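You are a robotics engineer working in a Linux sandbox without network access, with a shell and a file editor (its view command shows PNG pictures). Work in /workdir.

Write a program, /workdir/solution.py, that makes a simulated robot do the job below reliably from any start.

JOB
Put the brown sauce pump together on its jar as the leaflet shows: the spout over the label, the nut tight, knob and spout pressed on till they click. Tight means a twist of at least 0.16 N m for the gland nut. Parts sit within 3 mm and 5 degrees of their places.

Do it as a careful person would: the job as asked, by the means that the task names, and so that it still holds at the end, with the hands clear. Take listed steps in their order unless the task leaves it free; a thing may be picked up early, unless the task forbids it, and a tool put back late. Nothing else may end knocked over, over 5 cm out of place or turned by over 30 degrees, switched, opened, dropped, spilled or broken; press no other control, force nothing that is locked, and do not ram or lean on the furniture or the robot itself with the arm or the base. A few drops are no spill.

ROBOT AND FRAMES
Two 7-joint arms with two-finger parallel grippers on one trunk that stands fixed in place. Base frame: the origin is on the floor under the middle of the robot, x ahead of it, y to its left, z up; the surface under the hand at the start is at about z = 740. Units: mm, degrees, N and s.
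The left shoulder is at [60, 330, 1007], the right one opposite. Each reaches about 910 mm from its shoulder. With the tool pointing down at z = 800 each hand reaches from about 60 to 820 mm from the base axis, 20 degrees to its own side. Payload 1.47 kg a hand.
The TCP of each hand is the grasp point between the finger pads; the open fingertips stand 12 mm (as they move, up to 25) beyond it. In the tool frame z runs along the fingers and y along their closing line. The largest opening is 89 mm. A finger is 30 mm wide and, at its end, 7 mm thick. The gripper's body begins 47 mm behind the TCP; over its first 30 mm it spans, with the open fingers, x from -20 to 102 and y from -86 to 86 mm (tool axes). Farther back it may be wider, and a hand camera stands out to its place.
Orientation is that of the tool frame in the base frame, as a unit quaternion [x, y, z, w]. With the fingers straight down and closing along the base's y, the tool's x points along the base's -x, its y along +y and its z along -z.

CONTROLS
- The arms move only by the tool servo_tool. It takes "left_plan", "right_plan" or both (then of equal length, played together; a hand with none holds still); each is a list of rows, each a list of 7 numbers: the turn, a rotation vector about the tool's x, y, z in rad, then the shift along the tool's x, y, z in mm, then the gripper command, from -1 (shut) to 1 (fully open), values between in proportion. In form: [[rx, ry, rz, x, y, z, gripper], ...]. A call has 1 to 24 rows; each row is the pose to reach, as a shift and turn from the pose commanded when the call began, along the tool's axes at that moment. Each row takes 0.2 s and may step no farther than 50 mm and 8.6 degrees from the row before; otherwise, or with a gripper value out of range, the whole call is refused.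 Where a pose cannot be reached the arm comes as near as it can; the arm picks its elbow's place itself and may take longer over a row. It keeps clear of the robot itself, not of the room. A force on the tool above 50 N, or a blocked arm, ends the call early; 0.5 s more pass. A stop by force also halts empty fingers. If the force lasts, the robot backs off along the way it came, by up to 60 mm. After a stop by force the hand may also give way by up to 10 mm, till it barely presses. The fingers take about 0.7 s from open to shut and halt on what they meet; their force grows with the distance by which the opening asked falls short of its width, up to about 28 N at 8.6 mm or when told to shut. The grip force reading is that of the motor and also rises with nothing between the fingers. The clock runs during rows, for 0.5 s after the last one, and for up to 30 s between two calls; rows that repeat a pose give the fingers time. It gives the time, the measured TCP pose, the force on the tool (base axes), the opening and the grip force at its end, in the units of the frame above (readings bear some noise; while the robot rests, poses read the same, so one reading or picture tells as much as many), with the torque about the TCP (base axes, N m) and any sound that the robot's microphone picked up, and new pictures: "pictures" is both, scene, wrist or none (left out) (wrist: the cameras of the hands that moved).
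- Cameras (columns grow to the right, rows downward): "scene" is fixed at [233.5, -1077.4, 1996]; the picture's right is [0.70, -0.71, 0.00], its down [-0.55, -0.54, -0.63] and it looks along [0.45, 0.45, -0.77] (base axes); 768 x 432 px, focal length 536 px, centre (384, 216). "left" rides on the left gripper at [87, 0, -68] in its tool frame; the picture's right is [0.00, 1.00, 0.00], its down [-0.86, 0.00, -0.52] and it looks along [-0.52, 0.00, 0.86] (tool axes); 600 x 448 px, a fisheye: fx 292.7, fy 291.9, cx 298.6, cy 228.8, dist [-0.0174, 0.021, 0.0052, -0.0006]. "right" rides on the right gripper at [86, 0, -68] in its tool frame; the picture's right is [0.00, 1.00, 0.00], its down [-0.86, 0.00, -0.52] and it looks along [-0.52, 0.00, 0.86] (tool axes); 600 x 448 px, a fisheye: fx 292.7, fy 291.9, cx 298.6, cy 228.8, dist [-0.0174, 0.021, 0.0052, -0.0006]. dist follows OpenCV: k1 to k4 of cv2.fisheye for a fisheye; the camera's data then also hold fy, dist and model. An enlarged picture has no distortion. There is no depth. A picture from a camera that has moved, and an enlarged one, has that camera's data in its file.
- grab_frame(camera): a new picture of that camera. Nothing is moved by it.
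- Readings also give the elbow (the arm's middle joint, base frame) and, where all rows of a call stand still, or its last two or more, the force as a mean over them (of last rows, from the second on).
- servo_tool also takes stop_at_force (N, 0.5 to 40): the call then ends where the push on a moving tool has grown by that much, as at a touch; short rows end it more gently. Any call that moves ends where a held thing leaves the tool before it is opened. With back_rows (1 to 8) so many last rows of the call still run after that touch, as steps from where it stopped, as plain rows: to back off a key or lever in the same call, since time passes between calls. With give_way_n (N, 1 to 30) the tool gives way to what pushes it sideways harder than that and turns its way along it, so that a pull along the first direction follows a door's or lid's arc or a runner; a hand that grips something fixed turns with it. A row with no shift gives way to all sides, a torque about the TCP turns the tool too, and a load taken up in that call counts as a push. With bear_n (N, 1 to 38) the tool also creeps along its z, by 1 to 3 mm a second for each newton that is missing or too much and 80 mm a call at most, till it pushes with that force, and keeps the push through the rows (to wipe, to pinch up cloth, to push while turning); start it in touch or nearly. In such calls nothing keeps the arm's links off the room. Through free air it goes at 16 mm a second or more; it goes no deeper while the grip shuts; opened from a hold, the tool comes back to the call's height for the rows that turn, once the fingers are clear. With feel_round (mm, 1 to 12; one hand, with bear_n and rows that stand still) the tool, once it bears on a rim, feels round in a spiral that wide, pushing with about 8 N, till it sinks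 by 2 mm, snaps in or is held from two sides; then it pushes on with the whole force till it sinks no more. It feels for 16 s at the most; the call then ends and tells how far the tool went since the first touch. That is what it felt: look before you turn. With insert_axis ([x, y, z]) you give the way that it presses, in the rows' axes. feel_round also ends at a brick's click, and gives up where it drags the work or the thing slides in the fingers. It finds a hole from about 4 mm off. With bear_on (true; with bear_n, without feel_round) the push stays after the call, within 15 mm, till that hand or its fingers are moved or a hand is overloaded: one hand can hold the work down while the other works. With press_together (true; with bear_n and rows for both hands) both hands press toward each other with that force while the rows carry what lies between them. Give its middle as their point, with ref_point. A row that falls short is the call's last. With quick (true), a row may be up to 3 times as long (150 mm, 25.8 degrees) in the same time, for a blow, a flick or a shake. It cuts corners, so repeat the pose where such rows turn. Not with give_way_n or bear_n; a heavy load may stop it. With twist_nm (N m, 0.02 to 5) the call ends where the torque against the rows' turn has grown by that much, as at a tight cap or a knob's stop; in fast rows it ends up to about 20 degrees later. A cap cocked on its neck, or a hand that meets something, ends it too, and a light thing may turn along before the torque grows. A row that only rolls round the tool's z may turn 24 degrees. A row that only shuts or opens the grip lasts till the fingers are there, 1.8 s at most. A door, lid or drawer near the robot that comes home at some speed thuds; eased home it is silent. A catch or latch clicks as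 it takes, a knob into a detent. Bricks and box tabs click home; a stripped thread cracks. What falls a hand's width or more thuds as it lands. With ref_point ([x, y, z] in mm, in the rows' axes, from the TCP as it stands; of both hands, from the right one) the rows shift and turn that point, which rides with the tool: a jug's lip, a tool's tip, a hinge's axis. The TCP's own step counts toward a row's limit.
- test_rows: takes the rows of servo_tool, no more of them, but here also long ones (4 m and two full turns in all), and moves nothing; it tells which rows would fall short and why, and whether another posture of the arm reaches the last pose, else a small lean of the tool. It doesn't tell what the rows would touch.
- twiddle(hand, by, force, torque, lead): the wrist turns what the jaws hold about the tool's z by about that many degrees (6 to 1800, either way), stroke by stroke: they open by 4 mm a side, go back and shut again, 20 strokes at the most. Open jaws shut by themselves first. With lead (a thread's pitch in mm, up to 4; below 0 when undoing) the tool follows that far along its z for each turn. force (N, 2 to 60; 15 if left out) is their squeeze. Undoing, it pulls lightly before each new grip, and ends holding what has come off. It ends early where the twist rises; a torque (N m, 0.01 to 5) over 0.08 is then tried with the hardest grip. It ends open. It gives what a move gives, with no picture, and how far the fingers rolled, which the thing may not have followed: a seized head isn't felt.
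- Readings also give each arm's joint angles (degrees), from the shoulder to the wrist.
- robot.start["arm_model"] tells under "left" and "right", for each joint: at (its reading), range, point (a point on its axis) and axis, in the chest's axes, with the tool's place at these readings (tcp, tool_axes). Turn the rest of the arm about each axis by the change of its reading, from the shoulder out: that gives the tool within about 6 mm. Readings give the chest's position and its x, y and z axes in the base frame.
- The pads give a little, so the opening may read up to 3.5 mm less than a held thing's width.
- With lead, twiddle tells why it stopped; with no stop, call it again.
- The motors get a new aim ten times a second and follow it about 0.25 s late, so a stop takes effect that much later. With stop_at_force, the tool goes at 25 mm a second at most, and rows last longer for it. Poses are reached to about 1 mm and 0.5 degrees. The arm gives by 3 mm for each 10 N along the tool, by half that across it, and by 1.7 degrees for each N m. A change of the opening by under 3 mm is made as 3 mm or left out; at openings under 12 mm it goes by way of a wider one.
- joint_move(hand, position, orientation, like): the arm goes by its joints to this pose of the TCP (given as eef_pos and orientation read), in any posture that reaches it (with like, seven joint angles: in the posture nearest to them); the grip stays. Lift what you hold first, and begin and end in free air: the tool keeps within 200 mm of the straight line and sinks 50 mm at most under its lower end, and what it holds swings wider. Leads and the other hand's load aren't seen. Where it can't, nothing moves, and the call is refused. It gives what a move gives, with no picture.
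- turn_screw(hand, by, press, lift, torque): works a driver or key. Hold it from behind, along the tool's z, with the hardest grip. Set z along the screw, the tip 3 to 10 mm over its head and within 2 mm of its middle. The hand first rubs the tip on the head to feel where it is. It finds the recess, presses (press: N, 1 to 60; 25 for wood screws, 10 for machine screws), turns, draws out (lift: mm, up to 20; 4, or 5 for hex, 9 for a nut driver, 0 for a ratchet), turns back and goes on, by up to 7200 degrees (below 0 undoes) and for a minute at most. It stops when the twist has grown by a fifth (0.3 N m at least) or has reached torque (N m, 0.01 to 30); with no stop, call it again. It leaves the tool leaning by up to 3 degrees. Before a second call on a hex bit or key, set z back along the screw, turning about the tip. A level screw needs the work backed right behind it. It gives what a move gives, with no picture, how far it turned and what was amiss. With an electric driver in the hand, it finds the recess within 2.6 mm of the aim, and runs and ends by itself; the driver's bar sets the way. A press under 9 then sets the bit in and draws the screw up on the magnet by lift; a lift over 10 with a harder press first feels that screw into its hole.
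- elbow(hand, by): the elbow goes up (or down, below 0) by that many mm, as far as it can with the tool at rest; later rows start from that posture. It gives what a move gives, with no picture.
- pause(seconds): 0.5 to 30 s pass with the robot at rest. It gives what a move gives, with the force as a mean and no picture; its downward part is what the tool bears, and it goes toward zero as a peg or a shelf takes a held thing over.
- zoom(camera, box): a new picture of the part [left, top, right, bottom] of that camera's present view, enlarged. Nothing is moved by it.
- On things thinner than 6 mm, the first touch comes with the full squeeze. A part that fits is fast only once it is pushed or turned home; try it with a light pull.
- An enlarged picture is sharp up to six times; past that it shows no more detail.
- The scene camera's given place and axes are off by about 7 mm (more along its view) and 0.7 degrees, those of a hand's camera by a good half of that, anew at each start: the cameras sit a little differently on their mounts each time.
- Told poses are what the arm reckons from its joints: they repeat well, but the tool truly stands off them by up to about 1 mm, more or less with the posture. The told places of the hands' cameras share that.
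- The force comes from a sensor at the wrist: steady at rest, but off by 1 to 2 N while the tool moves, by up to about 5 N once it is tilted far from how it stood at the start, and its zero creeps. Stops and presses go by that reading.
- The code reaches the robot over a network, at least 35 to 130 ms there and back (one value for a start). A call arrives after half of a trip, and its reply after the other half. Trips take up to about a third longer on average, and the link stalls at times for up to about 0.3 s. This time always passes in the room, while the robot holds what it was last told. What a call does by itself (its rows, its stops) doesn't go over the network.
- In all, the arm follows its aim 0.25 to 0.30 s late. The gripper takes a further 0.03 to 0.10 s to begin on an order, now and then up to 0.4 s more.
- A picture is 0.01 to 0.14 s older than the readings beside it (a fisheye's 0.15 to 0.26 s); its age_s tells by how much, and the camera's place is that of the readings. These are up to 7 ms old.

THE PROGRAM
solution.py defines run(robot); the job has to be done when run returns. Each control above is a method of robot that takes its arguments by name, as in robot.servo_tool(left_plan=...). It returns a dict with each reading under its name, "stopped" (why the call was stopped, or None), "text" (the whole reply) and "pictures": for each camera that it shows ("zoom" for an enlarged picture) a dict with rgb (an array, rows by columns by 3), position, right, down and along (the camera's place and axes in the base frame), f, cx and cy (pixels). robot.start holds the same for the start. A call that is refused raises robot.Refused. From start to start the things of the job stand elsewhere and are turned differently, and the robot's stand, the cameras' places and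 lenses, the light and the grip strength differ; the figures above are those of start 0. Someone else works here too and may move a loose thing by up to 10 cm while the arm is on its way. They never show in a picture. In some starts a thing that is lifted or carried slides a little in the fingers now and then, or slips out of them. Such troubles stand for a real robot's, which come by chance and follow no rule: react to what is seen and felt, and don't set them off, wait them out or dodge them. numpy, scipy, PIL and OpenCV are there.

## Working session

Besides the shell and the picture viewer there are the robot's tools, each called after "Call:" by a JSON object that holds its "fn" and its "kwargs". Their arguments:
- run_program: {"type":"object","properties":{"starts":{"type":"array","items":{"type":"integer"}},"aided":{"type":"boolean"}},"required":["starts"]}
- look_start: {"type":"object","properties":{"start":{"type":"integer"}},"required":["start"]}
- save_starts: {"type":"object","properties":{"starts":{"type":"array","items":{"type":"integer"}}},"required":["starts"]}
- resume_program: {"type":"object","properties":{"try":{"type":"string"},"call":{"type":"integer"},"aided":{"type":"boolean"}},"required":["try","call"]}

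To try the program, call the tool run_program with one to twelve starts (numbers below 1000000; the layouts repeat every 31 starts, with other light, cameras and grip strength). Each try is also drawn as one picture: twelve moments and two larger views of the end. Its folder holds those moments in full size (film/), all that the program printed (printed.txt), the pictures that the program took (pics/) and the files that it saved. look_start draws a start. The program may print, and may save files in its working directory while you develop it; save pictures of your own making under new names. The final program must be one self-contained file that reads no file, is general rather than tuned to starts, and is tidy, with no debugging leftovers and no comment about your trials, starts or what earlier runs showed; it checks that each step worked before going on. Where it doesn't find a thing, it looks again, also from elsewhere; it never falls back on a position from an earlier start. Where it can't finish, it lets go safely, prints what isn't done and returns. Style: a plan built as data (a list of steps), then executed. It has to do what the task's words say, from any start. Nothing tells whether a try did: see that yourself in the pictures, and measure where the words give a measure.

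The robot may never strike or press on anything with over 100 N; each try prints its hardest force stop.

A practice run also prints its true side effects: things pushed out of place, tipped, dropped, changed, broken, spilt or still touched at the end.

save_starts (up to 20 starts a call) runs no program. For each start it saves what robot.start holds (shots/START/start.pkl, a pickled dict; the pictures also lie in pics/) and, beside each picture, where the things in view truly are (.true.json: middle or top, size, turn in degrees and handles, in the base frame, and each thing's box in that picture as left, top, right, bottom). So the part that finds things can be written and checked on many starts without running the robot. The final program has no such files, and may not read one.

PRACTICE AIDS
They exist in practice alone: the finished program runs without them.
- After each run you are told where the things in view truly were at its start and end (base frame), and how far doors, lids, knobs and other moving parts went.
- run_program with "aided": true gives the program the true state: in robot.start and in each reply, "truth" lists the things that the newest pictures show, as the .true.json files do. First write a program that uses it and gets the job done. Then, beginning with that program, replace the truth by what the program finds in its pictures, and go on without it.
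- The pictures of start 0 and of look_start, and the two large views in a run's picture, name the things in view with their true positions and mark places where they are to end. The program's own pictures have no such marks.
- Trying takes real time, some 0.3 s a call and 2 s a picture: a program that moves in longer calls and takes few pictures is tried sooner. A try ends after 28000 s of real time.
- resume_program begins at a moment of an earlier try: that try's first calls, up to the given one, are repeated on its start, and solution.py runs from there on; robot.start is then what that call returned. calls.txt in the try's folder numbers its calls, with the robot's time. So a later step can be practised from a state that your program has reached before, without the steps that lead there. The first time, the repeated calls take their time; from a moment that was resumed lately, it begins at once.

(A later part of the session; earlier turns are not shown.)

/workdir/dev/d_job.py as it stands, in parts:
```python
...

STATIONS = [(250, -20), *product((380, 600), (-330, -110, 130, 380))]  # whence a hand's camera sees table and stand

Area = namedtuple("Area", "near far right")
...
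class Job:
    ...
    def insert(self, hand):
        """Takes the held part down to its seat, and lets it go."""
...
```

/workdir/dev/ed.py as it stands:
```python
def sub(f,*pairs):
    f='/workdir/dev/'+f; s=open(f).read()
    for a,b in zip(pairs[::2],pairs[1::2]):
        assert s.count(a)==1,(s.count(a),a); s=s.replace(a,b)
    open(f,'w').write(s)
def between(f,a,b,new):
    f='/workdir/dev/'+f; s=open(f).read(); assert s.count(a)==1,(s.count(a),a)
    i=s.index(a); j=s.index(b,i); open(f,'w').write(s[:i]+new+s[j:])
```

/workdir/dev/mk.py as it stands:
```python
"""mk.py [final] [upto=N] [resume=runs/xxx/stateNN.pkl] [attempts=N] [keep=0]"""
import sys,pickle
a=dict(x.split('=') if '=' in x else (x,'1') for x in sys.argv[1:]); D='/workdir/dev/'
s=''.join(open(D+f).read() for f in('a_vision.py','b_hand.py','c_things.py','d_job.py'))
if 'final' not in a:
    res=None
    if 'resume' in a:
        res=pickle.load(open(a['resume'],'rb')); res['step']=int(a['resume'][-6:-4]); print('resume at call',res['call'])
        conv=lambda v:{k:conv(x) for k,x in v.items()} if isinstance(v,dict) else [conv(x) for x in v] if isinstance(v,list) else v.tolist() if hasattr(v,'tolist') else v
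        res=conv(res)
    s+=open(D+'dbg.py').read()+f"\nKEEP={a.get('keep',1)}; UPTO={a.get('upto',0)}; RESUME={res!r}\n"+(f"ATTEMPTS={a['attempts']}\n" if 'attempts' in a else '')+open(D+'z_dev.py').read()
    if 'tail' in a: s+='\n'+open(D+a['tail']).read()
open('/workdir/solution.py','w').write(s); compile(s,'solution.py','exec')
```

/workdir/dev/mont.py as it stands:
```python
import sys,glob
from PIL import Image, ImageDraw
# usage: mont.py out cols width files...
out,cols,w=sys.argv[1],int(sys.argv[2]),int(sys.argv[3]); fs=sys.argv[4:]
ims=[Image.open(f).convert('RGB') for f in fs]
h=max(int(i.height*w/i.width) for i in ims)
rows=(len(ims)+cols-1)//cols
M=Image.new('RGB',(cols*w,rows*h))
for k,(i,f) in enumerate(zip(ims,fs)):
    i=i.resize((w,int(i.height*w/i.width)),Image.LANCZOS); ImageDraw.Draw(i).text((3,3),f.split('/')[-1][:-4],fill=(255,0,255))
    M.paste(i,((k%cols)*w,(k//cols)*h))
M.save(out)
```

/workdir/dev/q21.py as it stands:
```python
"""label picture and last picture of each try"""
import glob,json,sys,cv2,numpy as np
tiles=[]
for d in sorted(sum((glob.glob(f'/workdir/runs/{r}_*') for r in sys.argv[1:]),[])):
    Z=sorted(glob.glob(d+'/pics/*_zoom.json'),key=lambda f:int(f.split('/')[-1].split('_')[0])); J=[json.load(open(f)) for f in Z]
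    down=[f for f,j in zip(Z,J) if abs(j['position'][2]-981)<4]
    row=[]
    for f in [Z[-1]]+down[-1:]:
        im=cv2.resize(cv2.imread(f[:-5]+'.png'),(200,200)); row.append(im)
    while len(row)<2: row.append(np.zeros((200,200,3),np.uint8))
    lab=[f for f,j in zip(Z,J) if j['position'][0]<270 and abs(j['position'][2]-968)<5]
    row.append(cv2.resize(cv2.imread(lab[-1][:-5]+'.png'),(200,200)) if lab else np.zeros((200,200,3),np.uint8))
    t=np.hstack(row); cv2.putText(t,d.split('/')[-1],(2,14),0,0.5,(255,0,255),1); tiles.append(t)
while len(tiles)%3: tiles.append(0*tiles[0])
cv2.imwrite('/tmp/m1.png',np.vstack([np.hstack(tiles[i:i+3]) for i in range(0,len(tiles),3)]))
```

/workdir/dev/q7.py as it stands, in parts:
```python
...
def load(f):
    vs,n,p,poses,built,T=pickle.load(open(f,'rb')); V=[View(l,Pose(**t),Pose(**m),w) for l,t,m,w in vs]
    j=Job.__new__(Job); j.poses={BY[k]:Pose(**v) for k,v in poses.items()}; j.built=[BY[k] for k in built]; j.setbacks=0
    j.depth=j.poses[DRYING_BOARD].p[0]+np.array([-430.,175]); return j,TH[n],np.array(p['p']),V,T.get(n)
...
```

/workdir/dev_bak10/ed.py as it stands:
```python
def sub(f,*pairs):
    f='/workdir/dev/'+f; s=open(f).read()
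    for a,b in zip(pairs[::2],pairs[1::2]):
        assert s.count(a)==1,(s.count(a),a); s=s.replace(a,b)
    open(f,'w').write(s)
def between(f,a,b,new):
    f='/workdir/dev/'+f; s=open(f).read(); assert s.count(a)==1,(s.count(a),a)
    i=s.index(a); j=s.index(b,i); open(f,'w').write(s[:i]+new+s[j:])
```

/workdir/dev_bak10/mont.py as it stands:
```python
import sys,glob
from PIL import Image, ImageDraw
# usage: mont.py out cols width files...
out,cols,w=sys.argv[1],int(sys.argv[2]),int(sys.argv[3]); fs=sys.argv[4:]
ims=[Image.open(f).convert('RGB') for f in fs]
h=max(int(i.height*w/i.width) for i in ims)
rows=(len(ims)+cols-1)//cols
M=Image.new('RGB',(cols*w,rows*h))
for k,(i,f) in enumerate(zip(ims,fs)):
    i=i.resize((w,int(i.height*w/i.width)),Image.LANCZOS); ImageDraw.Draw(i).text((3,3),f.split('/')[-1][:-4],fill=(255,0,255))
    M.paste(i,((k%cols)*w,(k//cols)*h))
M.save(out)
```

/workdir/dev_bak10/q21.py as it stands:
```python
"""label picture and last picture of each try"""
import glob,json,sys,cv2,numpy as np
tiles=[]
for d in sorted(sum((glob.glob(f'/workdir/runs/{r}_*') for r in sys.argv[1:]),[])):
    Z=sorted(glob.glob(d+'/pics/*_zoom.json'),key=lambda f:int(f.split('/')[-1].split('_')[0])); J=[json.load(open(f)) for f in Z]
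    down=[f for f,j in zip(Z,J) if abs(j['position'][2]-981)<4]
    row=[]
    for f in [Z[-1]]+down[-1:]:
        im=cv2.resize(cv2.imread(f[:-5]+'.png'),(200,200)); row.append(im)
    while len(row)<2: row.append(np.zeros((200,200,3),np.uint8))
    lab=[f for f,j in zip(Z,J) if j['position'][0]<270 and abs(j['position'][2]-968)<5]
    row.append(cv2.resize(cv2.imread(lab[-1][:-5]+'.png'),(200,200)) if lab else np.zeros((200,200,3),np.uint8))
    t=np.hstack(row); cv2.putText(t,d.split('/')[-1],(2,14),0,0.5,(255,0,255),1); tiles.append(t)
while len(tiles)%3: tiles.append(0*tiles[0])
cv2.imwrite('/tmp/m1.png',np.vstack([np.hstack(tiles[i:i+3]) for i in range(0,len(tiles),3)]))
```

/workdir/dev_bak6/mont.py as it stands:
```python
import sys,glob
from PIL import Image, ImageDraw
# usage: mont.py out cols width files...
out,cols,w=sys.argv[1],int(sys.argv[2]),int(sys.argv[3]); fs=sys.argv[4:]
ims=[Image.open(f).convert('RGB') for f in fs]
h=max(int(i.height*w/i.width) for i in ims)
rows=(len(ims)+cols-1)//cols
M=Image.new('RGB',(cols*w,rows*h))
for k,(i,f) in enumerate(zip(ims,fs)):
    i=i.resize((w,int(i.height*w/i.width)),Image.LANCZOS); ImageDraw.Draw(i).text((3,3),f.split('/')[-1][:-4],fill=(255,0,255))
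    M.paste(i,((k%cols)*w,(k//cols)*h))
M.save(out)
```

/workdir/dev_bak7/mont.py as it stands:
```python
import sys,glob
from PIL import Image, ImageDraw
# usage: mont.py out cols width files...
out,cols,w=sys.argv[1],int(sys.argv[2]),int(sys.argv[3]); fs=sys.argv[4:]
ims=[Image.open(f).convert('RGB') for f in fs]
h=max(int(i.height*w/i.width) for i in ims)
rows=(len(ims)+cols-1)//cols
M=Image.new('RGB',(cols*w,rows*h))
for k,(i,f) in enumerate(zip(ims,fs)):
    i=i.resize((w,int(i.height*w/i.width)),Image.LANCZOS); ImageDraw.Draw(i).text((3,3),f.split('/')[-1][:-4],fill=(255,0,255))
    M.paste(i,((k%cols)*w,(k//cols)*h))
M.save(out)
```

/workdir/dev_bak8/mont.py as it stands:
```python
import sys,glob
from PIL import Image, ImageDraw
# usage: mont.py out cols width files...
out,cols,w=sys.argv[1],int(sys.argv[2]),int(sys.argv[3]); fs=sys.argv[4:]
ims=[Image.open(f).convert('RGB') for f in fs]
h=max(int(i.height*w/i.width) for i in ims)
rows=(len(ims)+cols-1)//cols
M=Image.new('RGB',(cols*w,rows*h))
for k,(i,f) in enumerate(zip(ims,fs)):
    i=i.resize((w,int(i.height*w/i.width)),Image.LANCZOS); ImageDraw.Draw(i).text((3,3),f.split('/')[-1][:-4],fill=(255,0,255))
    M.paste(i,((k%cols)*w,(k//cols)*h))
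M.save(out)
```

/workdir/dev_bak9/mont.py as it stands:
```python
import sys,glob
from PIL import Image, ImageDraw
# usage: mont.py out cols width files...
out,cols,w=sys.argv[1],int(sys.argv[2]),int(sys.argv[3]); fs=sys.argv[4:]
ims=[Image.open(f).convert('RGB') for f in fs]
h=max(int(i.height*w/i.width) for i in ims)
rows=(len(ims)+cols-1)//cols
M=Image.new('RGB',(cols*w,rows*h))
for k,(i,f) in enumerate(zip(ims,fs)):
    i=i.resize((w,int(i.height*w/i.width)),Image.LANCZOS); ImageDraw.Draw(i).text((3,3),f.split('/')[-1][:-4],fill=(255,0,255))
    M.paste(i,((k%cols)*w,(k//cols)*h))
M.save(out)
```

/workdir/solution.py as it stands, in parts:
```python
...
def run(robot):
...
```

```bash
cd /workdir && python3 - <<'E'
import glob
for s,rng in ((10009,(140,262)),(20019,(145,330))):
    fs=[f for f in sorted(glob.glob(f'runs/067_start{s}/pics/*_zoom.png')) if rng[0]<=int(f.split('/')[-1][:3])<=rng[1]+8]
    print(s,[f.split('/')[-1][:3] for f in fs])
E
a=runs/067_start10009/pics; b=runs/067_start20019/pics
python3 dev/mont.py /tmp/m2.png 8 220 $(ls $a/*_zoom.png | awk -F/ '{n=substr($NF,1,3)+0; if(n>=140&&n<=255)print}') $(ls $b/*_zoom.png | awk -F/ '{n=substr($NF,1,3)+0; if(n>=145&&n<=325)print}')
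```

```text
10009 ['150', '153', '155', '172', '175', '192', '195', '198', '201', '204', '232', '235', '238', '241', '245', '266', '270']
20019 ['147', '162', '164', '166', '178', '181', '198', '202', '205', '208', '211', '236', '239', '242', '245', '248', '271', '275', '278', '281', '284', '305', '308', '311', '314', '317']
```

View /tmp/m2.png

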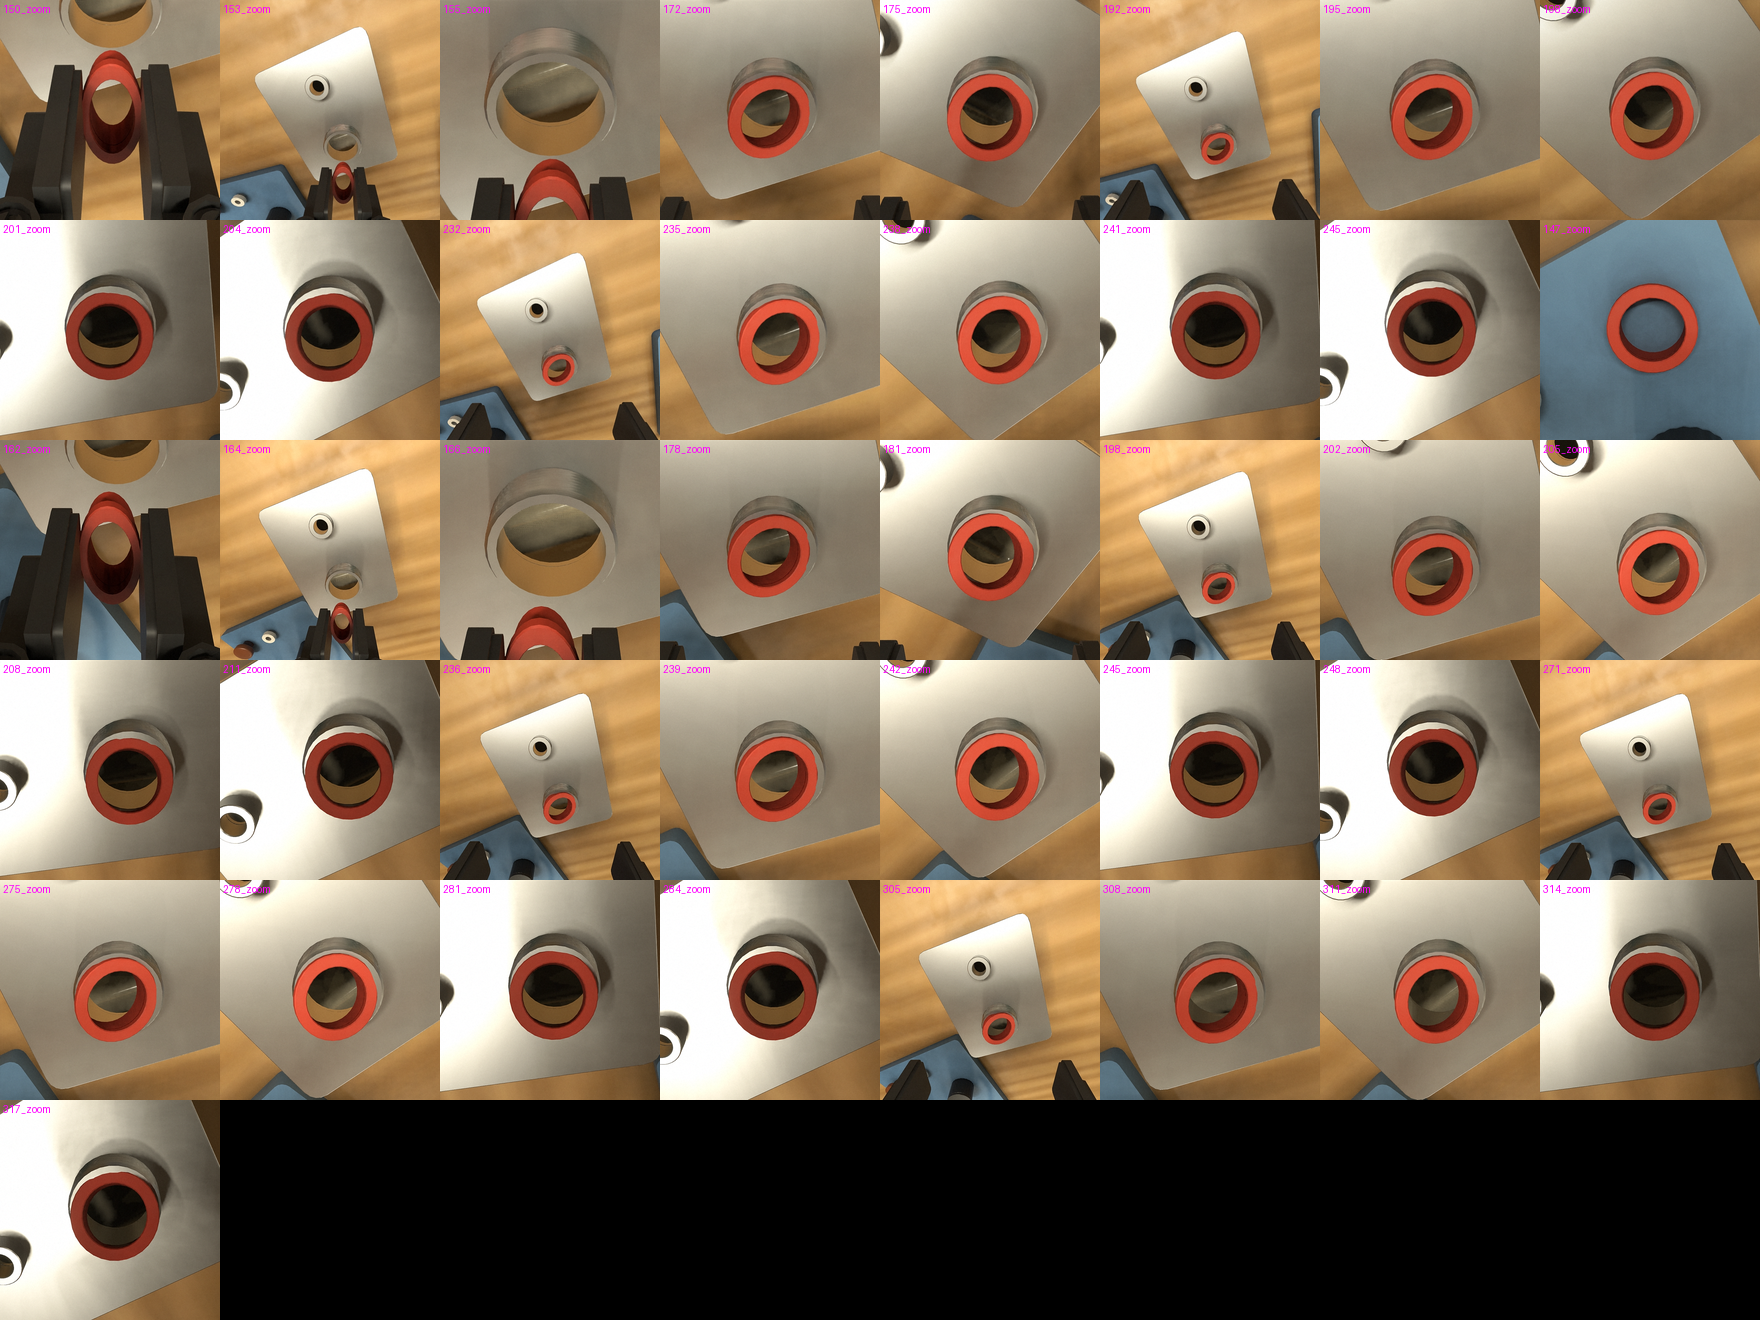

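```bash
cd /workdir && python3 - <<'E'
import sys; sys.path.insert(0,'dev')
from ed import *
sub('d_job.py','''STATIONS = [(250, -20), *product((380, 600), (-330, -110, 130, 380))]  # whence a hand's camera sees table and stand
''','''# The points over which a hand looks for a lost part. Together their views cover the table and the robot's stand.
STATIONS = [(250, -20), *product((380, 600), (-330, -110, 130, 380))]
''')
E
python3 dev/mk.py final; awk 'length>120' solution.py | wc -l; python3 -m pyflakes solution.py 2>&1 | head; grep -n "open(\|pickle\|truth" solution.py | grep -v open_to; mkdir -p dev_bak11 && cp dev/*.py dev_bak11/ && cp solution.py dev_bak11/solution_final.py
```

```text
0
python3.13: No module named pyflakes
```

Call:
{"fn": "run_program", "kwargs": {"starts": [31003,32117,33241,34365,35489,36513,37637,38761,39885,41009,42133,43257]}}

```text
start 31003: the program ran to its end; ended at 765 s after 491 calls; force stops 0; side effects: none; picture: runs/069_start31003/film.png
truly, at the start (base frame, mm): brown sauce jar middle [671.0, 82.0, 787.0], turned -102.0 degrees; sauce pump lid middle [705.0, 330.0, 774.0], turned -90.0 degrees; barrel seal middle [516.0, -92.0, 765.0], turned -93.0 degrees; pump barrel middle [467.0, 352.0, 797.0], turned -116.0 degrees; valve ball middle [570.0, 300.0, 774.0], turned -90.0 degrees; pump spring middle [610.0, -221.0, 790.0], turned -93.0 degrees; pump plunger middle [700.0, -225.0, 795.0], turned -93.0 degrees; rod guide middle [513.0, -162.0, 768.0], turned -93.0 degrees; gland nut middle [590.0, -115.0, 780.0], turned -93.0 degrees; plunger knob middle [515.0, -230.0, 774.0], turned -93.0 degrees; pump spout middle [679.0, -114.0, 784.0], turned -93.0 degrees; blue peg board middle [613.0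, -166.0, 761.0], turned -93.0 degrees; blue drying board middle [660.0, 350.0, 754.0], turned -90.0 degrees
truly, at the end (base frame, mm): brown sauce jar middle [393.0, 34.0, 787.0], turned -92.0 degrees; sauce pump lid middle [393.0, 35.0, 841.0], turned -92.0 degrees; barrel seal middle [416.0, 35.0, 852.0], turned -94.0 degrees; pump barrel middle [416.0, 35.0, 815.0], turned -125.0 degrees; valve ball middle [416.0, 35.0, 770.0], turned -80.0 degrees; pump spring middle [416.0, 35.0, 794.0], turned -89.0 degrees; pump plunger middle [416.0, 34.0, 873.0], turned -94.0 degrees; rod guide middle [416.0, 35.0, 874.0], turned -75.0 degrees; gland nut middle [415.0, 34.0, 867.0], turned -91.0 degrees; plunger knob middle [416.0, 34.0, 925.0], turned -93.0 degrees; pump spout middle [322.0, 37.0, 878.0], turned -92.0 degrees; blue drying board middle [660.0, 350.0, 754.0], turned -90.0 degrees; blue peg board middle [613.0, -166.0, 761.0], turned -93.0 degrees
The pump is put together.

start 32117: the program ran to its end; ended at 777 s after 478 calls; force stops 0; side effects: none; picture: runs/069_start32117/film.png
truly, at the start (base frame, mm): brown sauce jar middle [544.0, 160.0, 787.0], turned 84.0 degrees; sauce pump lid middle [609.0, 362.0, 774.0], turned -114.0 degrees; barrel seal middle [487.0, -17.0, 765.0], turned -81.0 degrees; pump barrel middle [442.0, 483.0, 797.0], turned 52.0 degrees; valve ball middle [473.0, 389.0, 774.0], turned -114.0 degrees; pump spring middle [605.0, -124.0, 790.0], turned -81.0 degrees; pump plunger middle [694.0, -110.0, 795.0], turned -81.0 degrees; rod guide middle [498.0, -86.0, 768.0], turned -81.0 degrees; gland nut middle [564.0, -24.0, 780.0], turned -81.0 degrees; plunger knob middle [514.0, -152.0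, 774.0], turned -81.0 degrees; pump spout middle [651.0, -5.0, 784.0], turned -81.0 degrees; blue drying board middle [576.0, 399.0, 754.0], turned -114.0 degrees; blue peg board middle [597.0, -70.0, 761.0], turned -81.0 degrees
truly, at the end (base frame, mm): brown sauce jar middle [374.0, 106.0, 787.0], turned -90.0 degrees; sauce pump lid middle [374.0, 108.0, 841.0], turned -90.0 degrees; barrel seal middle [396.0, 108.0, 852.0], turned -89.0 degrees; pump barrel middle [395.0, 108.0, 815.0], turned 26.0 degrees; valve ball middle [395.0, 108.0, 770.0], turned -121.0 degrees; pump spring middle [395.0, 108.0, 794.0], turned -97.0 degrees; pump plunger middle [396.0, 108.0, 873.0], turned -82.0 degrees; rod guide middle [396.0, 108.0, 874.0], turned -83.0 degrees; gland nut middle [396.0, 108.0, 867.0], turned -107.0 degrees; plunger knob middle [395.0, 108.0, 925.0], turned -81.0 degrees; pump spout middle [302.0, 107.0, 878.0], turned -90.0 degrees; blue drying board middle [576.0, 399.0, 754.0], turned -114.0 degrees
The pump is put together.

start 33241: the program ran to its end; ended at 737 s after 440 calls; force stops 0; side effects: none; picture: runs/069_start33241/film.png
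truly, at the start (base frame, mm): brown sauce jar middle [714.0, 0.0, 787.0], turned -177.0 degrees; sauce pump lid middle [755.0, 230.0, 774.0], turned -90.0 degrees; barrel seal middle [567.0, -189.0, 765.0], turned -91.0 degrees; pump barrel middle [551.0, 347.0, 797.0], turned -118.0 degrees; valve ball middle [620.0, 200.0, 774.0], turned -90.0 degrees; pump spring middle [665.0, -316.0, 790.0], turned -91.0 degrees; pump plunger middle [755.0, -317.0, 795.0], turned -91.0 degrees; rod guide middle [566.0, -259.0, 768.0], turned -91.0 degrees; gland nut middle [642.0, -210.0, 780.0], turned -91.0 degrees; plunger knob middle [570.0, -327.0, 774.0], turned -91.0 degrees; pump spout middle [731.0, -207.0, 784.0], turned -91.0 degrees; blue peg board middle [666.0, -261.0, 761.0], turned -91.0 degrees; blue drying board middle [710.0, 250.0, 754.0], turned -90.0 degrees
truly, at the end (base frame, mm): brown sauce jar middle [395.0, 35.0, 787.0], turned -90.0 degrees; sauce pump lid middle [396.0, 36.0, 841.0], turned -90.0 degrees; barrel seal middle [418.0, 35.0, 852.0], turned -93.0 degrees; pump barrel middle [418.0, 36.0, 815.0], turned -124.0 degrees; valve ball middle [418.0, 36.0, 770.0], turned -150.0 degrees; pump spring middle [418.0, 36.0, 794.0], turned -94.0 degrees; pump plunger middle [418.0, 36.0, 873.0], turned -88.0 degrees; rod guide middle [418.0, 36.0, 874.0], turned -72.0 degrees; gland nut middle [418.0, 36.0, 867.0], turned -86.0 degrees; plunger knob middle [418.0, 36.0, 925.0], turned -86.0 degrees; pump spout middle [324.0, 36.0, 878.0], turned -90.0 degrees; blue peg board middle [666.0, -261.0, 761.0], turned -91.0 degrees
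The pump is put together.

start 34365: the program ran to its end; ended at 776 s after 482 calls; force stops 0; side effects: none; picture: runs/069_start34365/film.png
truly, at the start (base frame, mm): brown sauce jar middle [610.0, 170.0, 787.0], turned -144.0 degrees; sauce pump lid middle [705.0, 380.0, 774.0], turned -90.0 degrees; barrel seal middle [560.0, -52.0, 765.0], turned -91.0 degrees; pump barrel middle [386.0, 379.0, 797.0], turned 121.0 degrees; valve ball middle [570.0, 350.0, 774.0], turned -90.0 degrees; pump spring middle [659.0, -178.0, 790.0], turned -91.0 degrees; pump plunger middle [749.0, -178.0, 795.0], turned -91.0 degrees; rod guide middle [559.0, -122.0, 768.0], turned -91.0 degrees; gland nut middle [635.0, -72.0, 780.0], turned -91.0 degrees; plunger knob middle [563.0, -190.0, 774.0], turned -91.0 degrees; pump spout middle [723.0, -68.0, 784.0], turned -91.0 degrees; blue peg board middle [659.0, -123.0, 761.0], turned -91.0 degrees
truly, at the end (base frame, mm): brown sauce jar middle [394.0, 34.0, 787.0], turned -90.0 degrees; sauce pump lid middle [395.0, 33.0, 841.0], turned -90.0 degrees; barrel seal middle [417.0, 33.0, 852.0], turned -54.0 degrees; pump barrel middle [418.0, 33.0, 815.0], turned 108.0 degrees; valve ball middle [418.0, 33.0, 770.0], turned -106.0 degrees; pump spring middle [418.0, 33.0, 794.0], turned -100.0 degrees; pump plunger middle [418.0, 33.0, 873.0], turned -90.0 degrees; rod guide middle [418.0, 33.0, 874.0], turned -71.0 degrees; gland nut middle [417.0, 34.0, 867.0], turned -92.0 degrees; plunger knob middle [418.0, 33.0, 925.0], turned -90.0 degrees; pump spout middle [324.0, 33.0, 878.0], turned -89.0 degrees; blue drying board middle [660.0, 400.0, 754.0], turned -90.0 degrees
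The pump is put together.

start 35489: the program ran to its end; ended at 776 s after 482 calls; force stops 0; side effects: none; picture: runs/069_start35489/film.png
truly, at the start (base frame, mm): brown sauce jar middle [641.0, -15.0, 787.0], turned 19.0 degrees; sauce pump lid middle [705.0, 230.0, 774.0], turned -90.0 degrees; barrel seal middle [520.0, -245.0, 765.0], turned -75.0 degrees; pump barrel middle [445.0, 207.0, 797.0], turned 71.0 degrees; valve ball middle [570.0, 200.0, 774.0], turned -90.0 degrees; pump spring middle [649.0, -340.0, 790.0], turned -75.0 degrees; pump plunger middle [736.0, -318.0, 795.0], turned -75.0 degrees; rod guide middle [538.0, -313.0, 768.0], turned -75.0 degrees; gland nut middle [598.0, -245.0, 780.0], turned -75.0 degrees; plunger knob middle [560.0, -377.0, 774.0], turned -75.0 degrees; pump spout middle [682.0, -218.0, 784.0], turned -75.0 degrees; blue peg board middle [635.0, -287.0, 761.0], turned -75.0 degrees; blue drying board middle [660.0, 250.0, 754.0], turned -90.0 degrees
truly, at the end (base frame, mm): brown sauce jar middle [394.0, 34.0, 787.0], turned -89.0 degrees; sauce pump lid middle [394.0, 35.0, 841.0], turned -90.0 degrees; barrel seal middle [416.0, 34.0, 852.0], turned -69.0 degrees; pump barrel middle [416.0, 34.0, 815.0], turned 71.0 degrees; valve ball middle [416.0, 34.0, 770.0], turned 124.0 degrees; pump spring middle [416.0, 35.0, 794.0], turned -63.0 degrees; pump plunger middle [417.0, 35.0, 873.0], turned -71.0 degrees; rod guide middle [417.0, 35.0, 874.0], turned -72.0 degrees; gland nut middle [416.0, 35.0, 867.0], turned -72.0 degrees; plunger knob middle [417.0, 35.0, 925.0], turned -65.0 degrees; pump spout middle [322.0, 34.0, 878.0], turned -89.0 degrees; blue peg board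 middle [635.0, -287.0, 761.0], turned -75.0 degrees; blue drying board middle [660.0, 250.0, 754.0], turned -90.0 degrees
The pump is put together.

start 36513: the program ran to its end; ended at 802 s after 496 calls; force stops 0; side effects: none; picture: runs/069_start36513/film.png
truly, at the start (base frame, mm): brown sauce jar middle [594.0, 17.0, 787.0], turned 99.0 degrees; sauce pump lid middle [655.0, 280.0, 774.0], turned -90.0 degrees; barrel seal middle [483.0, -107.0, 765.0], turned -93.0 degrees; pump barrel middle [406.0, 250.0, 797.0], turned -124.0 degrees; valve ball middle [520.0, 250.0, 774.0], turned -90.0 degrees; pump spring middle [576.0, -237.0, 790.0], turned -93.0 degrees; pump plunger middle [666.0, -241.0, 795.0], turned -93.0 degrees; rod guide middle [479.0, -177.0, 768.0], turned -93.0 degrees; gland nut middle [557.0, -131.0, 780.0], turned -93.0 degrees; plunger knob middle [481.0, -245.0, 774.0], turned -93.0 degrees; pump spout middle [645.0, -130.0, 784.0], turned -93.0 degrees; blue peg board middle [579.0, -182.0, 761.0], turned -93.0 degrees; blue drying board middle [610.0, 300.0, 754.0], turned -90.0 degrees
truly, at the end (base frame, mm): brown sauce jar middle [395.0, 35.0, 787.0], turned -90.0 degrees; sauce pump lid middle [396.0, 36.0, 841.0], turned -89.0 degrees; barrel seal middle [419.0, 37.0, 852.0], turned -90.0 degrees; pump barrel middle [420.0, 37.0, 815.0], turned -121.0 degrees; valve ball middle [420.0, 37.0, 770.0], turned 67.0 degrees; pump spring middle [419.0, 36.0, 794.0], turned -85.0 degrees; pump plunger middle [419.0, 37.0, 873.0], turned -93.0 degrees; rod guide middle [419.0, 37.0, 874.0], turned -84.0 degrees; gland nut middle [418.0, 36.0, 867.0], turned -89.0 degrees; plunger knob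 middle [419.0, 37.0, 925.0], turned -93.0 degrees; pump spout middle [324.0, 35.0, 878.0], turned -89.0 degrees; blue drying board middle [610.0, 300.0, 754.0], turned -90.0 degrees; blue peg board middle [579.0, -182.0, 761.0], turned -93.0 degrees
The pump is put together.

start 37637: the program ran to its end; ended at 782 s after 499 calls; force stops 0; side effects: none; picture: runs/069_start37637/film.png
truly, at the start (base frame, mm): brown sauce jar middle [671.0, 82.0, 787.0], turned -102.0 degrees; sauce pump lid middle [705.0, 330.0, 774.0], turned -90.0 degrees; barrel seal middle [516.0, -92.0, 765.0], turned -93.0 degrees; pump barrel middle [467.0, 352.0, 797.0], turned -116.0 degrees; valve ball middle [570.0, 300.0, 774.0], turned -90.0 degrees; pump spring middle [610.0, -221.0, 790.0], turned -93.0 degrees; pump plunger middle [700.0, -225.0, 795.0], turned -93.0 degrees; rod guide middle [513.0, -162.0, 768.0], turned -93.0 degrees; gland nut middle [590.0, -115.0, 780.0], turned -93.0 degrees; plunger knob middle [515.0, -230.0, 774.0], turned -93.0 degrees; pump spout middle [679.0, -114.0, 784.0], turned -93.0 degrees; blue drying board middle [660.0, 350.0, 754.0], turned -90.0 degrees
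truly, at the end (base frame, mm): brown sauce jar middle [393.0, 36.0, 787.0], turned -90.0 degrees; sauce pump lid middle [392.0, 37.0, 841.0], turned -91.0 degrees; barrel seal middle [414.0, 37.0, 852.0], turned -92.0 degrees; pump barrel middle [414.0, 38.0, 815.0], turned -124.0 degrees; valve ball middle [414.0, 38.0, 770.0], turned -89.0 degrees; pump spring middle [414.0, 38.0, 794.0], turned -92.0 degrees; pump plunger middle [415.0, 37.0, 873.0], turned -96.0 degrees; rod guide middle [414.0, 38.0, 874.0], turned -94.0 degrees; gland nut middle [414.0, 37.0, 867.0], turned -90.0 degrees; plunger knob middle [415.0, 38.0, 925.0], turned -93.0 degrees; pump spout middle [321.0, 37.0, 878.0], turned -90.0 degrees; blue drying board middle [660.0, 350.0, 754.0], turned -90.0 degrees; blue peg board middle [613.0, -166.0, 761.0], turned -93.0 degrees
true the right camera: the rod guide is no longer in its place
The pump is put together.

start 38761: the program ran to its end; ended at 836 s after 519 calls; force stops 0; side effects: none; picture: runs/069_start38761/film.png
truly, at the start (base frame, mm): brown sauce jar middle [645.0, 53.0, 787.0], turned -1.0 degrees; sauce pump lid middle [651.0, 274.0, 774.0], turned -90.0 degrees; barrel seal middle [475.0, -132.0, 765.0], turned -84.0 degrees; pump barrel middle [394.0, 366.0, 797.0], turned 112.0 degrees; valve ball middle [516.0, 245.0, 774.0], turned -90.0 degrees; pump spring middle [587.0, -246.0, 790.0], turned -84.0 degrees; pump plunger middle [677.0, -237.0, 795.0], turned -84.0 degrees; rod guide middle [482.0, -202.0, 768.0], turned -84.0 degrees; gland nut middle [552.0, -144.0, 780.0], turned -84.0 degrees; plunger knob middle [494.0, -269.0, 774.0], turned -84.0 degrees; pump spout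 middle [639.0, -130.0, 784.0], turned -84.0 degrees; blue peg board middle [582.0, -191.0, 761.0], turned -84.0 degrees; blue drying board middle [607.0, 294.0, 754.0], turned -90.0 degrees
truly, at the end (base frame, mm): brown sauce jar middle [396.0, 36.0, 787.0], turned -90.0 degrees; sauce pump lid middle [396.0, 37.0, 841.0], turned -89.0 degrees; pump plunger middle [419.0, 38.0, 873.0], turned -76.0 degrees; rod guide middle [418.0, 38.0, 874.0], turned -55.0 degrees; gland nut middle [418.0, 38.0, 867.0], turned -60.0 degrees; plunger knob middle [419.0, 38.0, 925.0], turned -84.0 degrees; pump spout middle [325.0, 36.0, 878.0], turned -89.0 degrees; blue drying board middle [607.0, 295.0, 754.0], turned -90.0 degrees; blue peg board middle [582.0, -191.0, 761.0], turned -84.0 degrees
set the nut on the neck: the gland nut does not sit in its place
The pump is put together.

start 39885: the program ran to its end; ended at 1070 s after 610 calls; force stops 0; side effects: none; picture: runs/069_start39885/film.png
truly, at the start (base frame, mm): brown sauce jar middle [644.0, 70.0, 787.0], turned -62.0 degrees; sauce pump lid middle [755.0, 280.0, 774.0], turned -90.0 degrees; barrel seal middle [569.0, -145.0, 765.0], turned -86.0 degrees; pump barrel middle [529.0, 262.0, 797.0], turned -119.0 degrees; valve ball middle [620.0, 250.0, 774.0], turned -90.0 degrees; pump spring middle [678.0, -262.0, 790.0], turned -86.0 degrees; pump plunger middle [768.0, -255.0, 795.0], turned -86.0 degrees; rod guide middle [574.0, -214.0, 768.0], turned -86.0 degrees; gland nut middle [645.0, -159.0, 780.0], turned -86.0 degrees; plunger knob middle [584.0, -282.0, 774.0], turned -86.0 degrees; pump spout middle [733.0, -147.0, 784.0], turned -86.0 degrees; blue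 peg board middle [674.0, -207.0, 761.0], turned -86.0 degrees; blue drying board middle [710.0, 300.0, 754.0], turned -90.0 degrees
truly, at the end (base frame, mm): brown sauce jar middle [395.0, 36.0, 787.0], turned -90.0 degrees; sauce pump lid middle [395.0, 36.0, 841.0], turned -89.0 degrees; pump plunger middle [417.0, 36.0, 873.0], turned -86.0 degrees; rod guide middle [416.0, 36.0, 874.0], turned -85.0 degrees; gland nut middle [417.0, 37.0, 867.0], turned -80.0 degrees; plunger knob middle [417.0, 36.0, 925.0], turned -85.0 degrees; pump spout middle [324.0, 36.0, 878.0], turned -90.0 degrees
lay the lid on the jar: the lid does not sit in the fingers as it was taken
put the seal in the neck: the seal does not sit in its place
put the spring in the barrel: the spring has slipped out of the fingers
The pump is put together.

start 41009: the program ran to its end; ended at 752 s after 491 calls; force stops 0; side effects: none; picture: runs/069_start41009/film.png
truly, at the start (base frame, mm): brown sauce jar middle [540.0, 84.0, 787.0], turned -24.0 degrees; sauce pump lid middle [655.0, 280.0, 774.0], turned -90.0 degrees; barrel seal middle [511.0, -150.0, 765.0], turned -93.0 degrees; pump barrel middle [399.0, 253.0, 797.0], turned -23.0 degrees; valve ball middle [520.0, 250.0, 774.0], turned -90.0 degrees; pump spring middle [604.0, -281.0, 790.0], turned -93.0 degrees; pump plunger middle [693.0, -286.0, 795.0], turned -93.0 degrees; rod guide middle [507.0, -220.0, 768.0], turned -93.0 degrees; gland nut middle [585.0, -175.0, 780.0], turned -93.0 degrees; plunger knob middle [508.0, -288.0, 774.0], turned -93.0 degrees; pump spout middle [674.0, -175.0, 784.0], turned -93.0 degrees; blue peg board middle [607.0, -226.0, 761.0], turned -93.0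 degrees
truly, at the end (base frame, mm): brown sauce jar middle [395.0, 37.0, 787.0], turned -91.0 degrees; sauce pump lid middle [395.0, 38.0, 841.0], turned -90.0 degrees; barrel seal middle [418.0, 38.0, 852.0], turned -90.0 degrees; pump barrel middle [417.0, 38.0, 815.0], turned -24.0 degrees; valve ball middle [417.0, 38.0, 770.0], turned -92.0 degrees; pump spring middle [417.0, 38.0, 794.0], turned -88.0 degrees; pump plunger middle [417.0, 38.0, 873.0], turned -97.0 degrees; rod guide middle [417.0, 38.0, 874.0], turned -89.0 degrees; gland nut middle [417.0, 38.0, 867.0], turned -90.0 degrees; plunger knob middle [417.0, 38.0, 925.0], turned -93.0 degrees; pump spout middle [324.0, 38.0, 878.0], turned -90.0 degrees; blue drying board middle [610.0, 300.0, 754.0], turned -90.0 degrees; blue peg board middle [607.0, -226.0, 761.0], turned -93.0 degrees
The pump is put together.

start 42133: the program ran to its end; ended at 758 s after 463 calls; force stops 0; side effects: none; picture: runs/069_start42133/film.png
truly, at the start (base frame, mm): brown sauce jar middle [682.0, -28.0, 787.0], turned 95.0 degrees; sauce pump lid middle [705.0, 230.0, 774.0], turned -90.0 degrees; barrel seal middle [520.0, -154.0, 765.0], turned -88.0 degrees; pump barrel middle [376.0, 303.0, 797.0], turned 0.0 degrees; valve ball middle [570.0, 200.0, 774.0], turned -90.0 degrees; pump spring middle [625.0, -275.0, 790.0], turned -88.0 degrees; pump plunger middle [715.0, -271.0, 795.0], turned -88.0 degrees; rod guide middle [523.0, -224.0, 768.0], turned -88.0 degrees; gland nut middle [596.0, -171.0, 780.0], turned -88.0 degrees; plunger knob middle [531.0, -291.0, 774.0], turned -88.0 degrees; pump spout middle [684.0, -162.0, 784.0], turned -88.0 degrees; blue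 drying board middle [660.0, 250.0, 754.0], turned -90.0 degrees; blue peg board middle [623.0, -220.0, 761.0], turned -88.0 degrees
truly, at the end (base frame, mm): brown sauce jar middle [396.0, 35.0, 787.0], turned -90.0 degrees; sauce pump lid middle [396.0, 36.0, 841.0], turned -90.0 degrees; barrel seal middle [418.0, 35.0, 852.0], turned -98.0 degrees; pump barrel middle [418.0, 34.0, 815.0], turned -1.0 degrees; valve ball middle [418.0, 34.0, 770.0], turned -74.0 degrees; pump spring middle [419.0, 35.0, 794.0], turned -111.0 degrees; pump plunger middle [419.0, 34.0, 873.0], turned -91.0 degrees; rod guide middle [418.0, 35.0, 874.0], turned -88.0 degrees; gland nut middle [418.0, 35.0, 867.0], turned -93.0 degrees; plunger knob middle [418.0, 35.0, 925.0], turned -87.0 degrees; pump spout middle [324.0, 36.0, 878.0], turned -91.0 degrees; blue peg board middle [623.0, -220.0, 761.0], turned -88.0 degrees; blue drying board middle [660.0, 250.0, 754.0], turned -90.0 degrees
The pump is put together.

start 43257: the program ran to its end; ended at 771 s after 482 calls; force stops 0; side effects: none; picture: runs/069_start43257/film.png
truly, at the start (base frame, mm): brown sauce jar middle [647.0, 128.0, 787.0], turned 58.0 degrees; sauce pump lid middle [705.0, 380.0, 774.0], turned -90.0 degrees; barrel seal middle [517.0, -41.0, 765.0], turned -92.0 degrees; pump barrel middle [503.0, 364.0, 797.0], turned -16.0 degrees; valve ball middle [570.0, 350.0, 774.0], turned -90.0 degrees; pump spring middle [612.0, -170.0, 790.0], turned -92.0 degrees; pump plunger middle [702.0, -174.0, 795.0], turned -92.0 degrees; rod guide middle [514.0, -111.0, 768.0], turned -92.0 degrees; gland nut middle [591.0, -64.0, 780.0], turned -92.0 degrees; plunger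 knob middle [517.0, -180.0, 774.0], turned -92.0 degrees; pump spout middle [680.0, -63.0, 784.0], turned -92.0 degrees; blue drying board middle [660.0, 400.0, 754.0], turned -90.0 degrees
truly, at the end (base frame, mm): brown sauce jar middle [374.0, 36.0, 787.0], turned -90.0 degrees; sauce pump lid middle [375.0, 36.0, 841.0], turned -90.0 degrees; barrel seal middle [397.0, 35.0, 852.0], turned 52.0 degrees; pump barrel middle [397.0, 35.0, 815.0], turned -26.0 degrees; valve ball middle [397.0, 35.0, 770.0], turned -7.0 degrees; pump spring middle [397.0, 35.0, 794.0], turned -93.0 degrees; pump plunger middle [398.0, 35.0, 873.0], turned -93.0 degrees; rod guide middle [398.0, 35.0, 874.0], turned -73.0 degrees; gland nut middle [397.0, 36.0, 867.0], turned -93.0 degrees; plunger knob middle [398.0, 35.0, 925.0], turned -92.0 degrees; pump spout middle [303.0, 35.0, 878.0], turned -90.0 degrees; blue drying board middle [660.0, 400.0, 754.0], turned -90.0 degrees
The pump is put together.
```

```bash
cd /workdir && python3 dev/q21.py 069 && cmp solution.py runs/069_start43257/solution.py && echo same-file; python3 - <<'E'
import glob,json,numpy as np,subprocess
out=[]
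for s in (38761,39885):
    for f in sorted(glob.glob(f'runs/069_start{s}/pics/*_zoom.json')):
        j=json.load(open(f)); p=np.array(j['position'])
        if np.hypot(p[0]-417.5,p[1]-37)<7 and p[2]<1010: out.append(f[:-5]+'.png')
print(out)
subprocess.run(['python3','dev/mont.py','/tmp/m2.png','5','300',*out])
E
```

```text
same-file
['runs/069_start38761/pics/259_zoom.png', 'runs/069_start39885/pics/305_zoom.png', 'runs/069_start39885/pics/335_zoom.png', 'runs/069_start39885/pics/394_zoom.png', 'runs/069_start39885/pics/437_zoom.png']
```

View /tmp/m1.png

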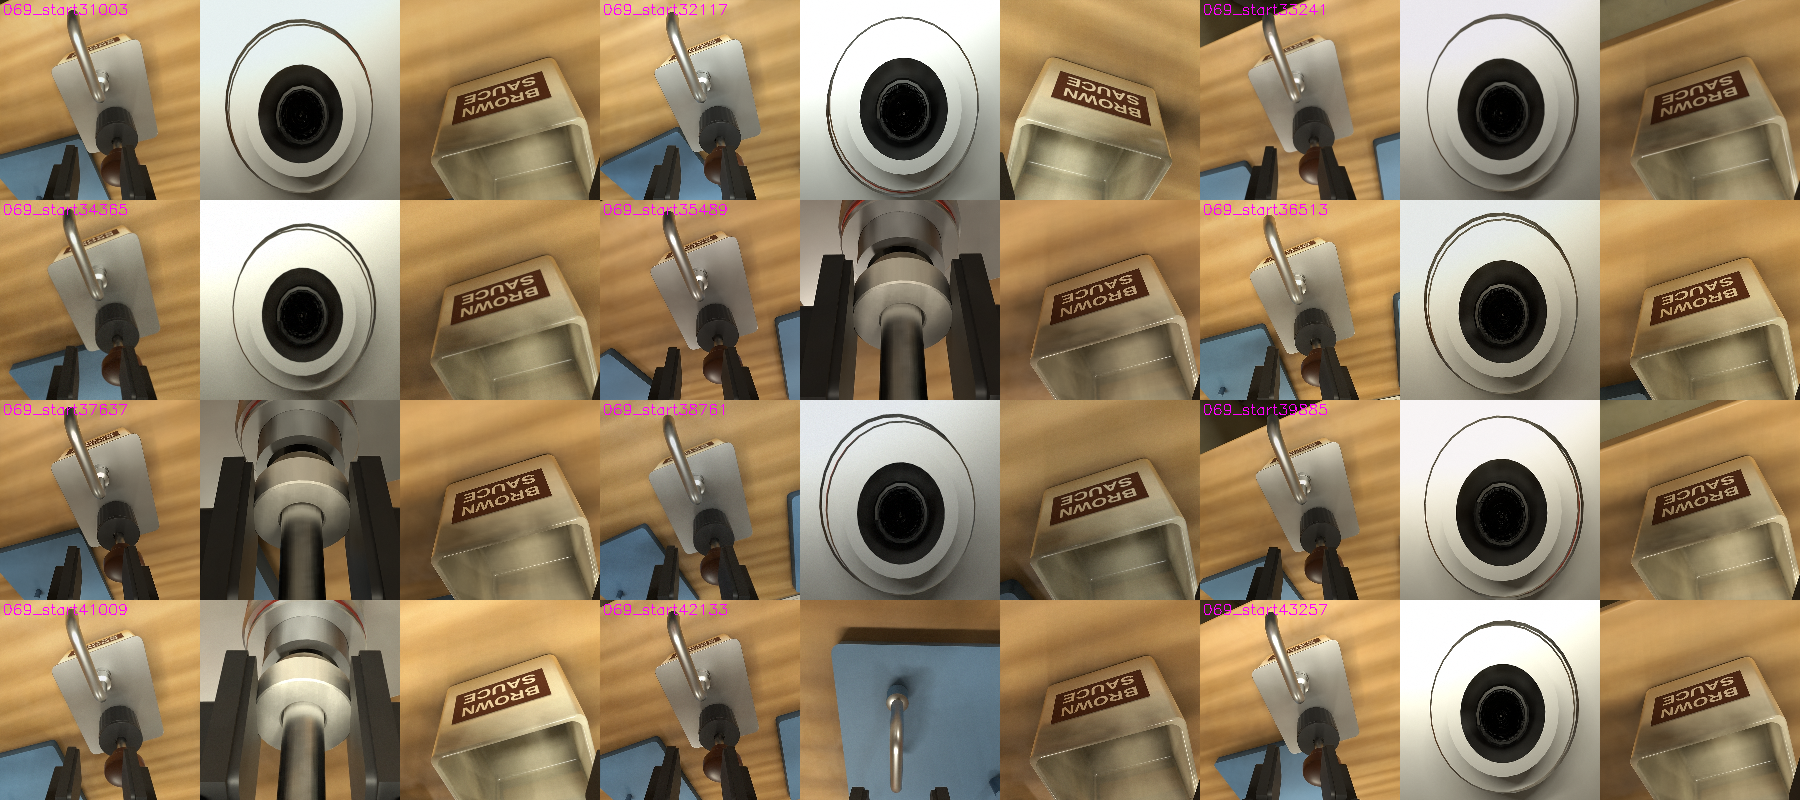

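View /tmp/m2.png

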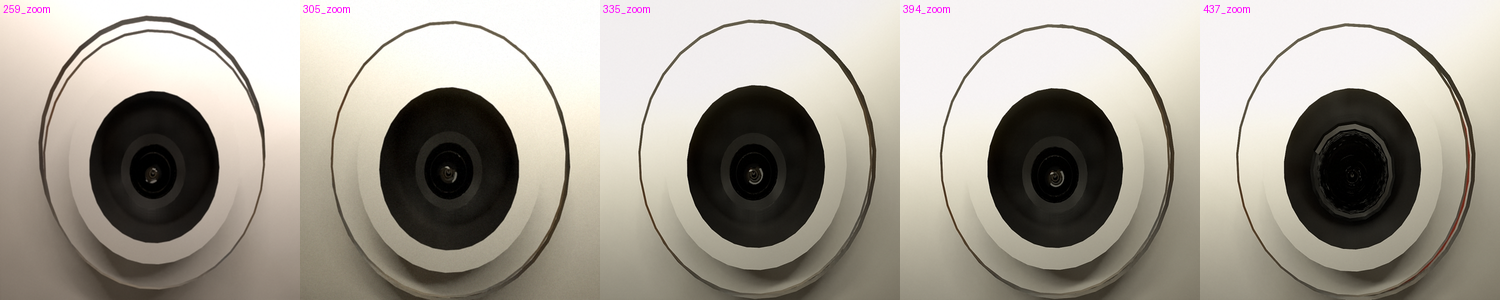

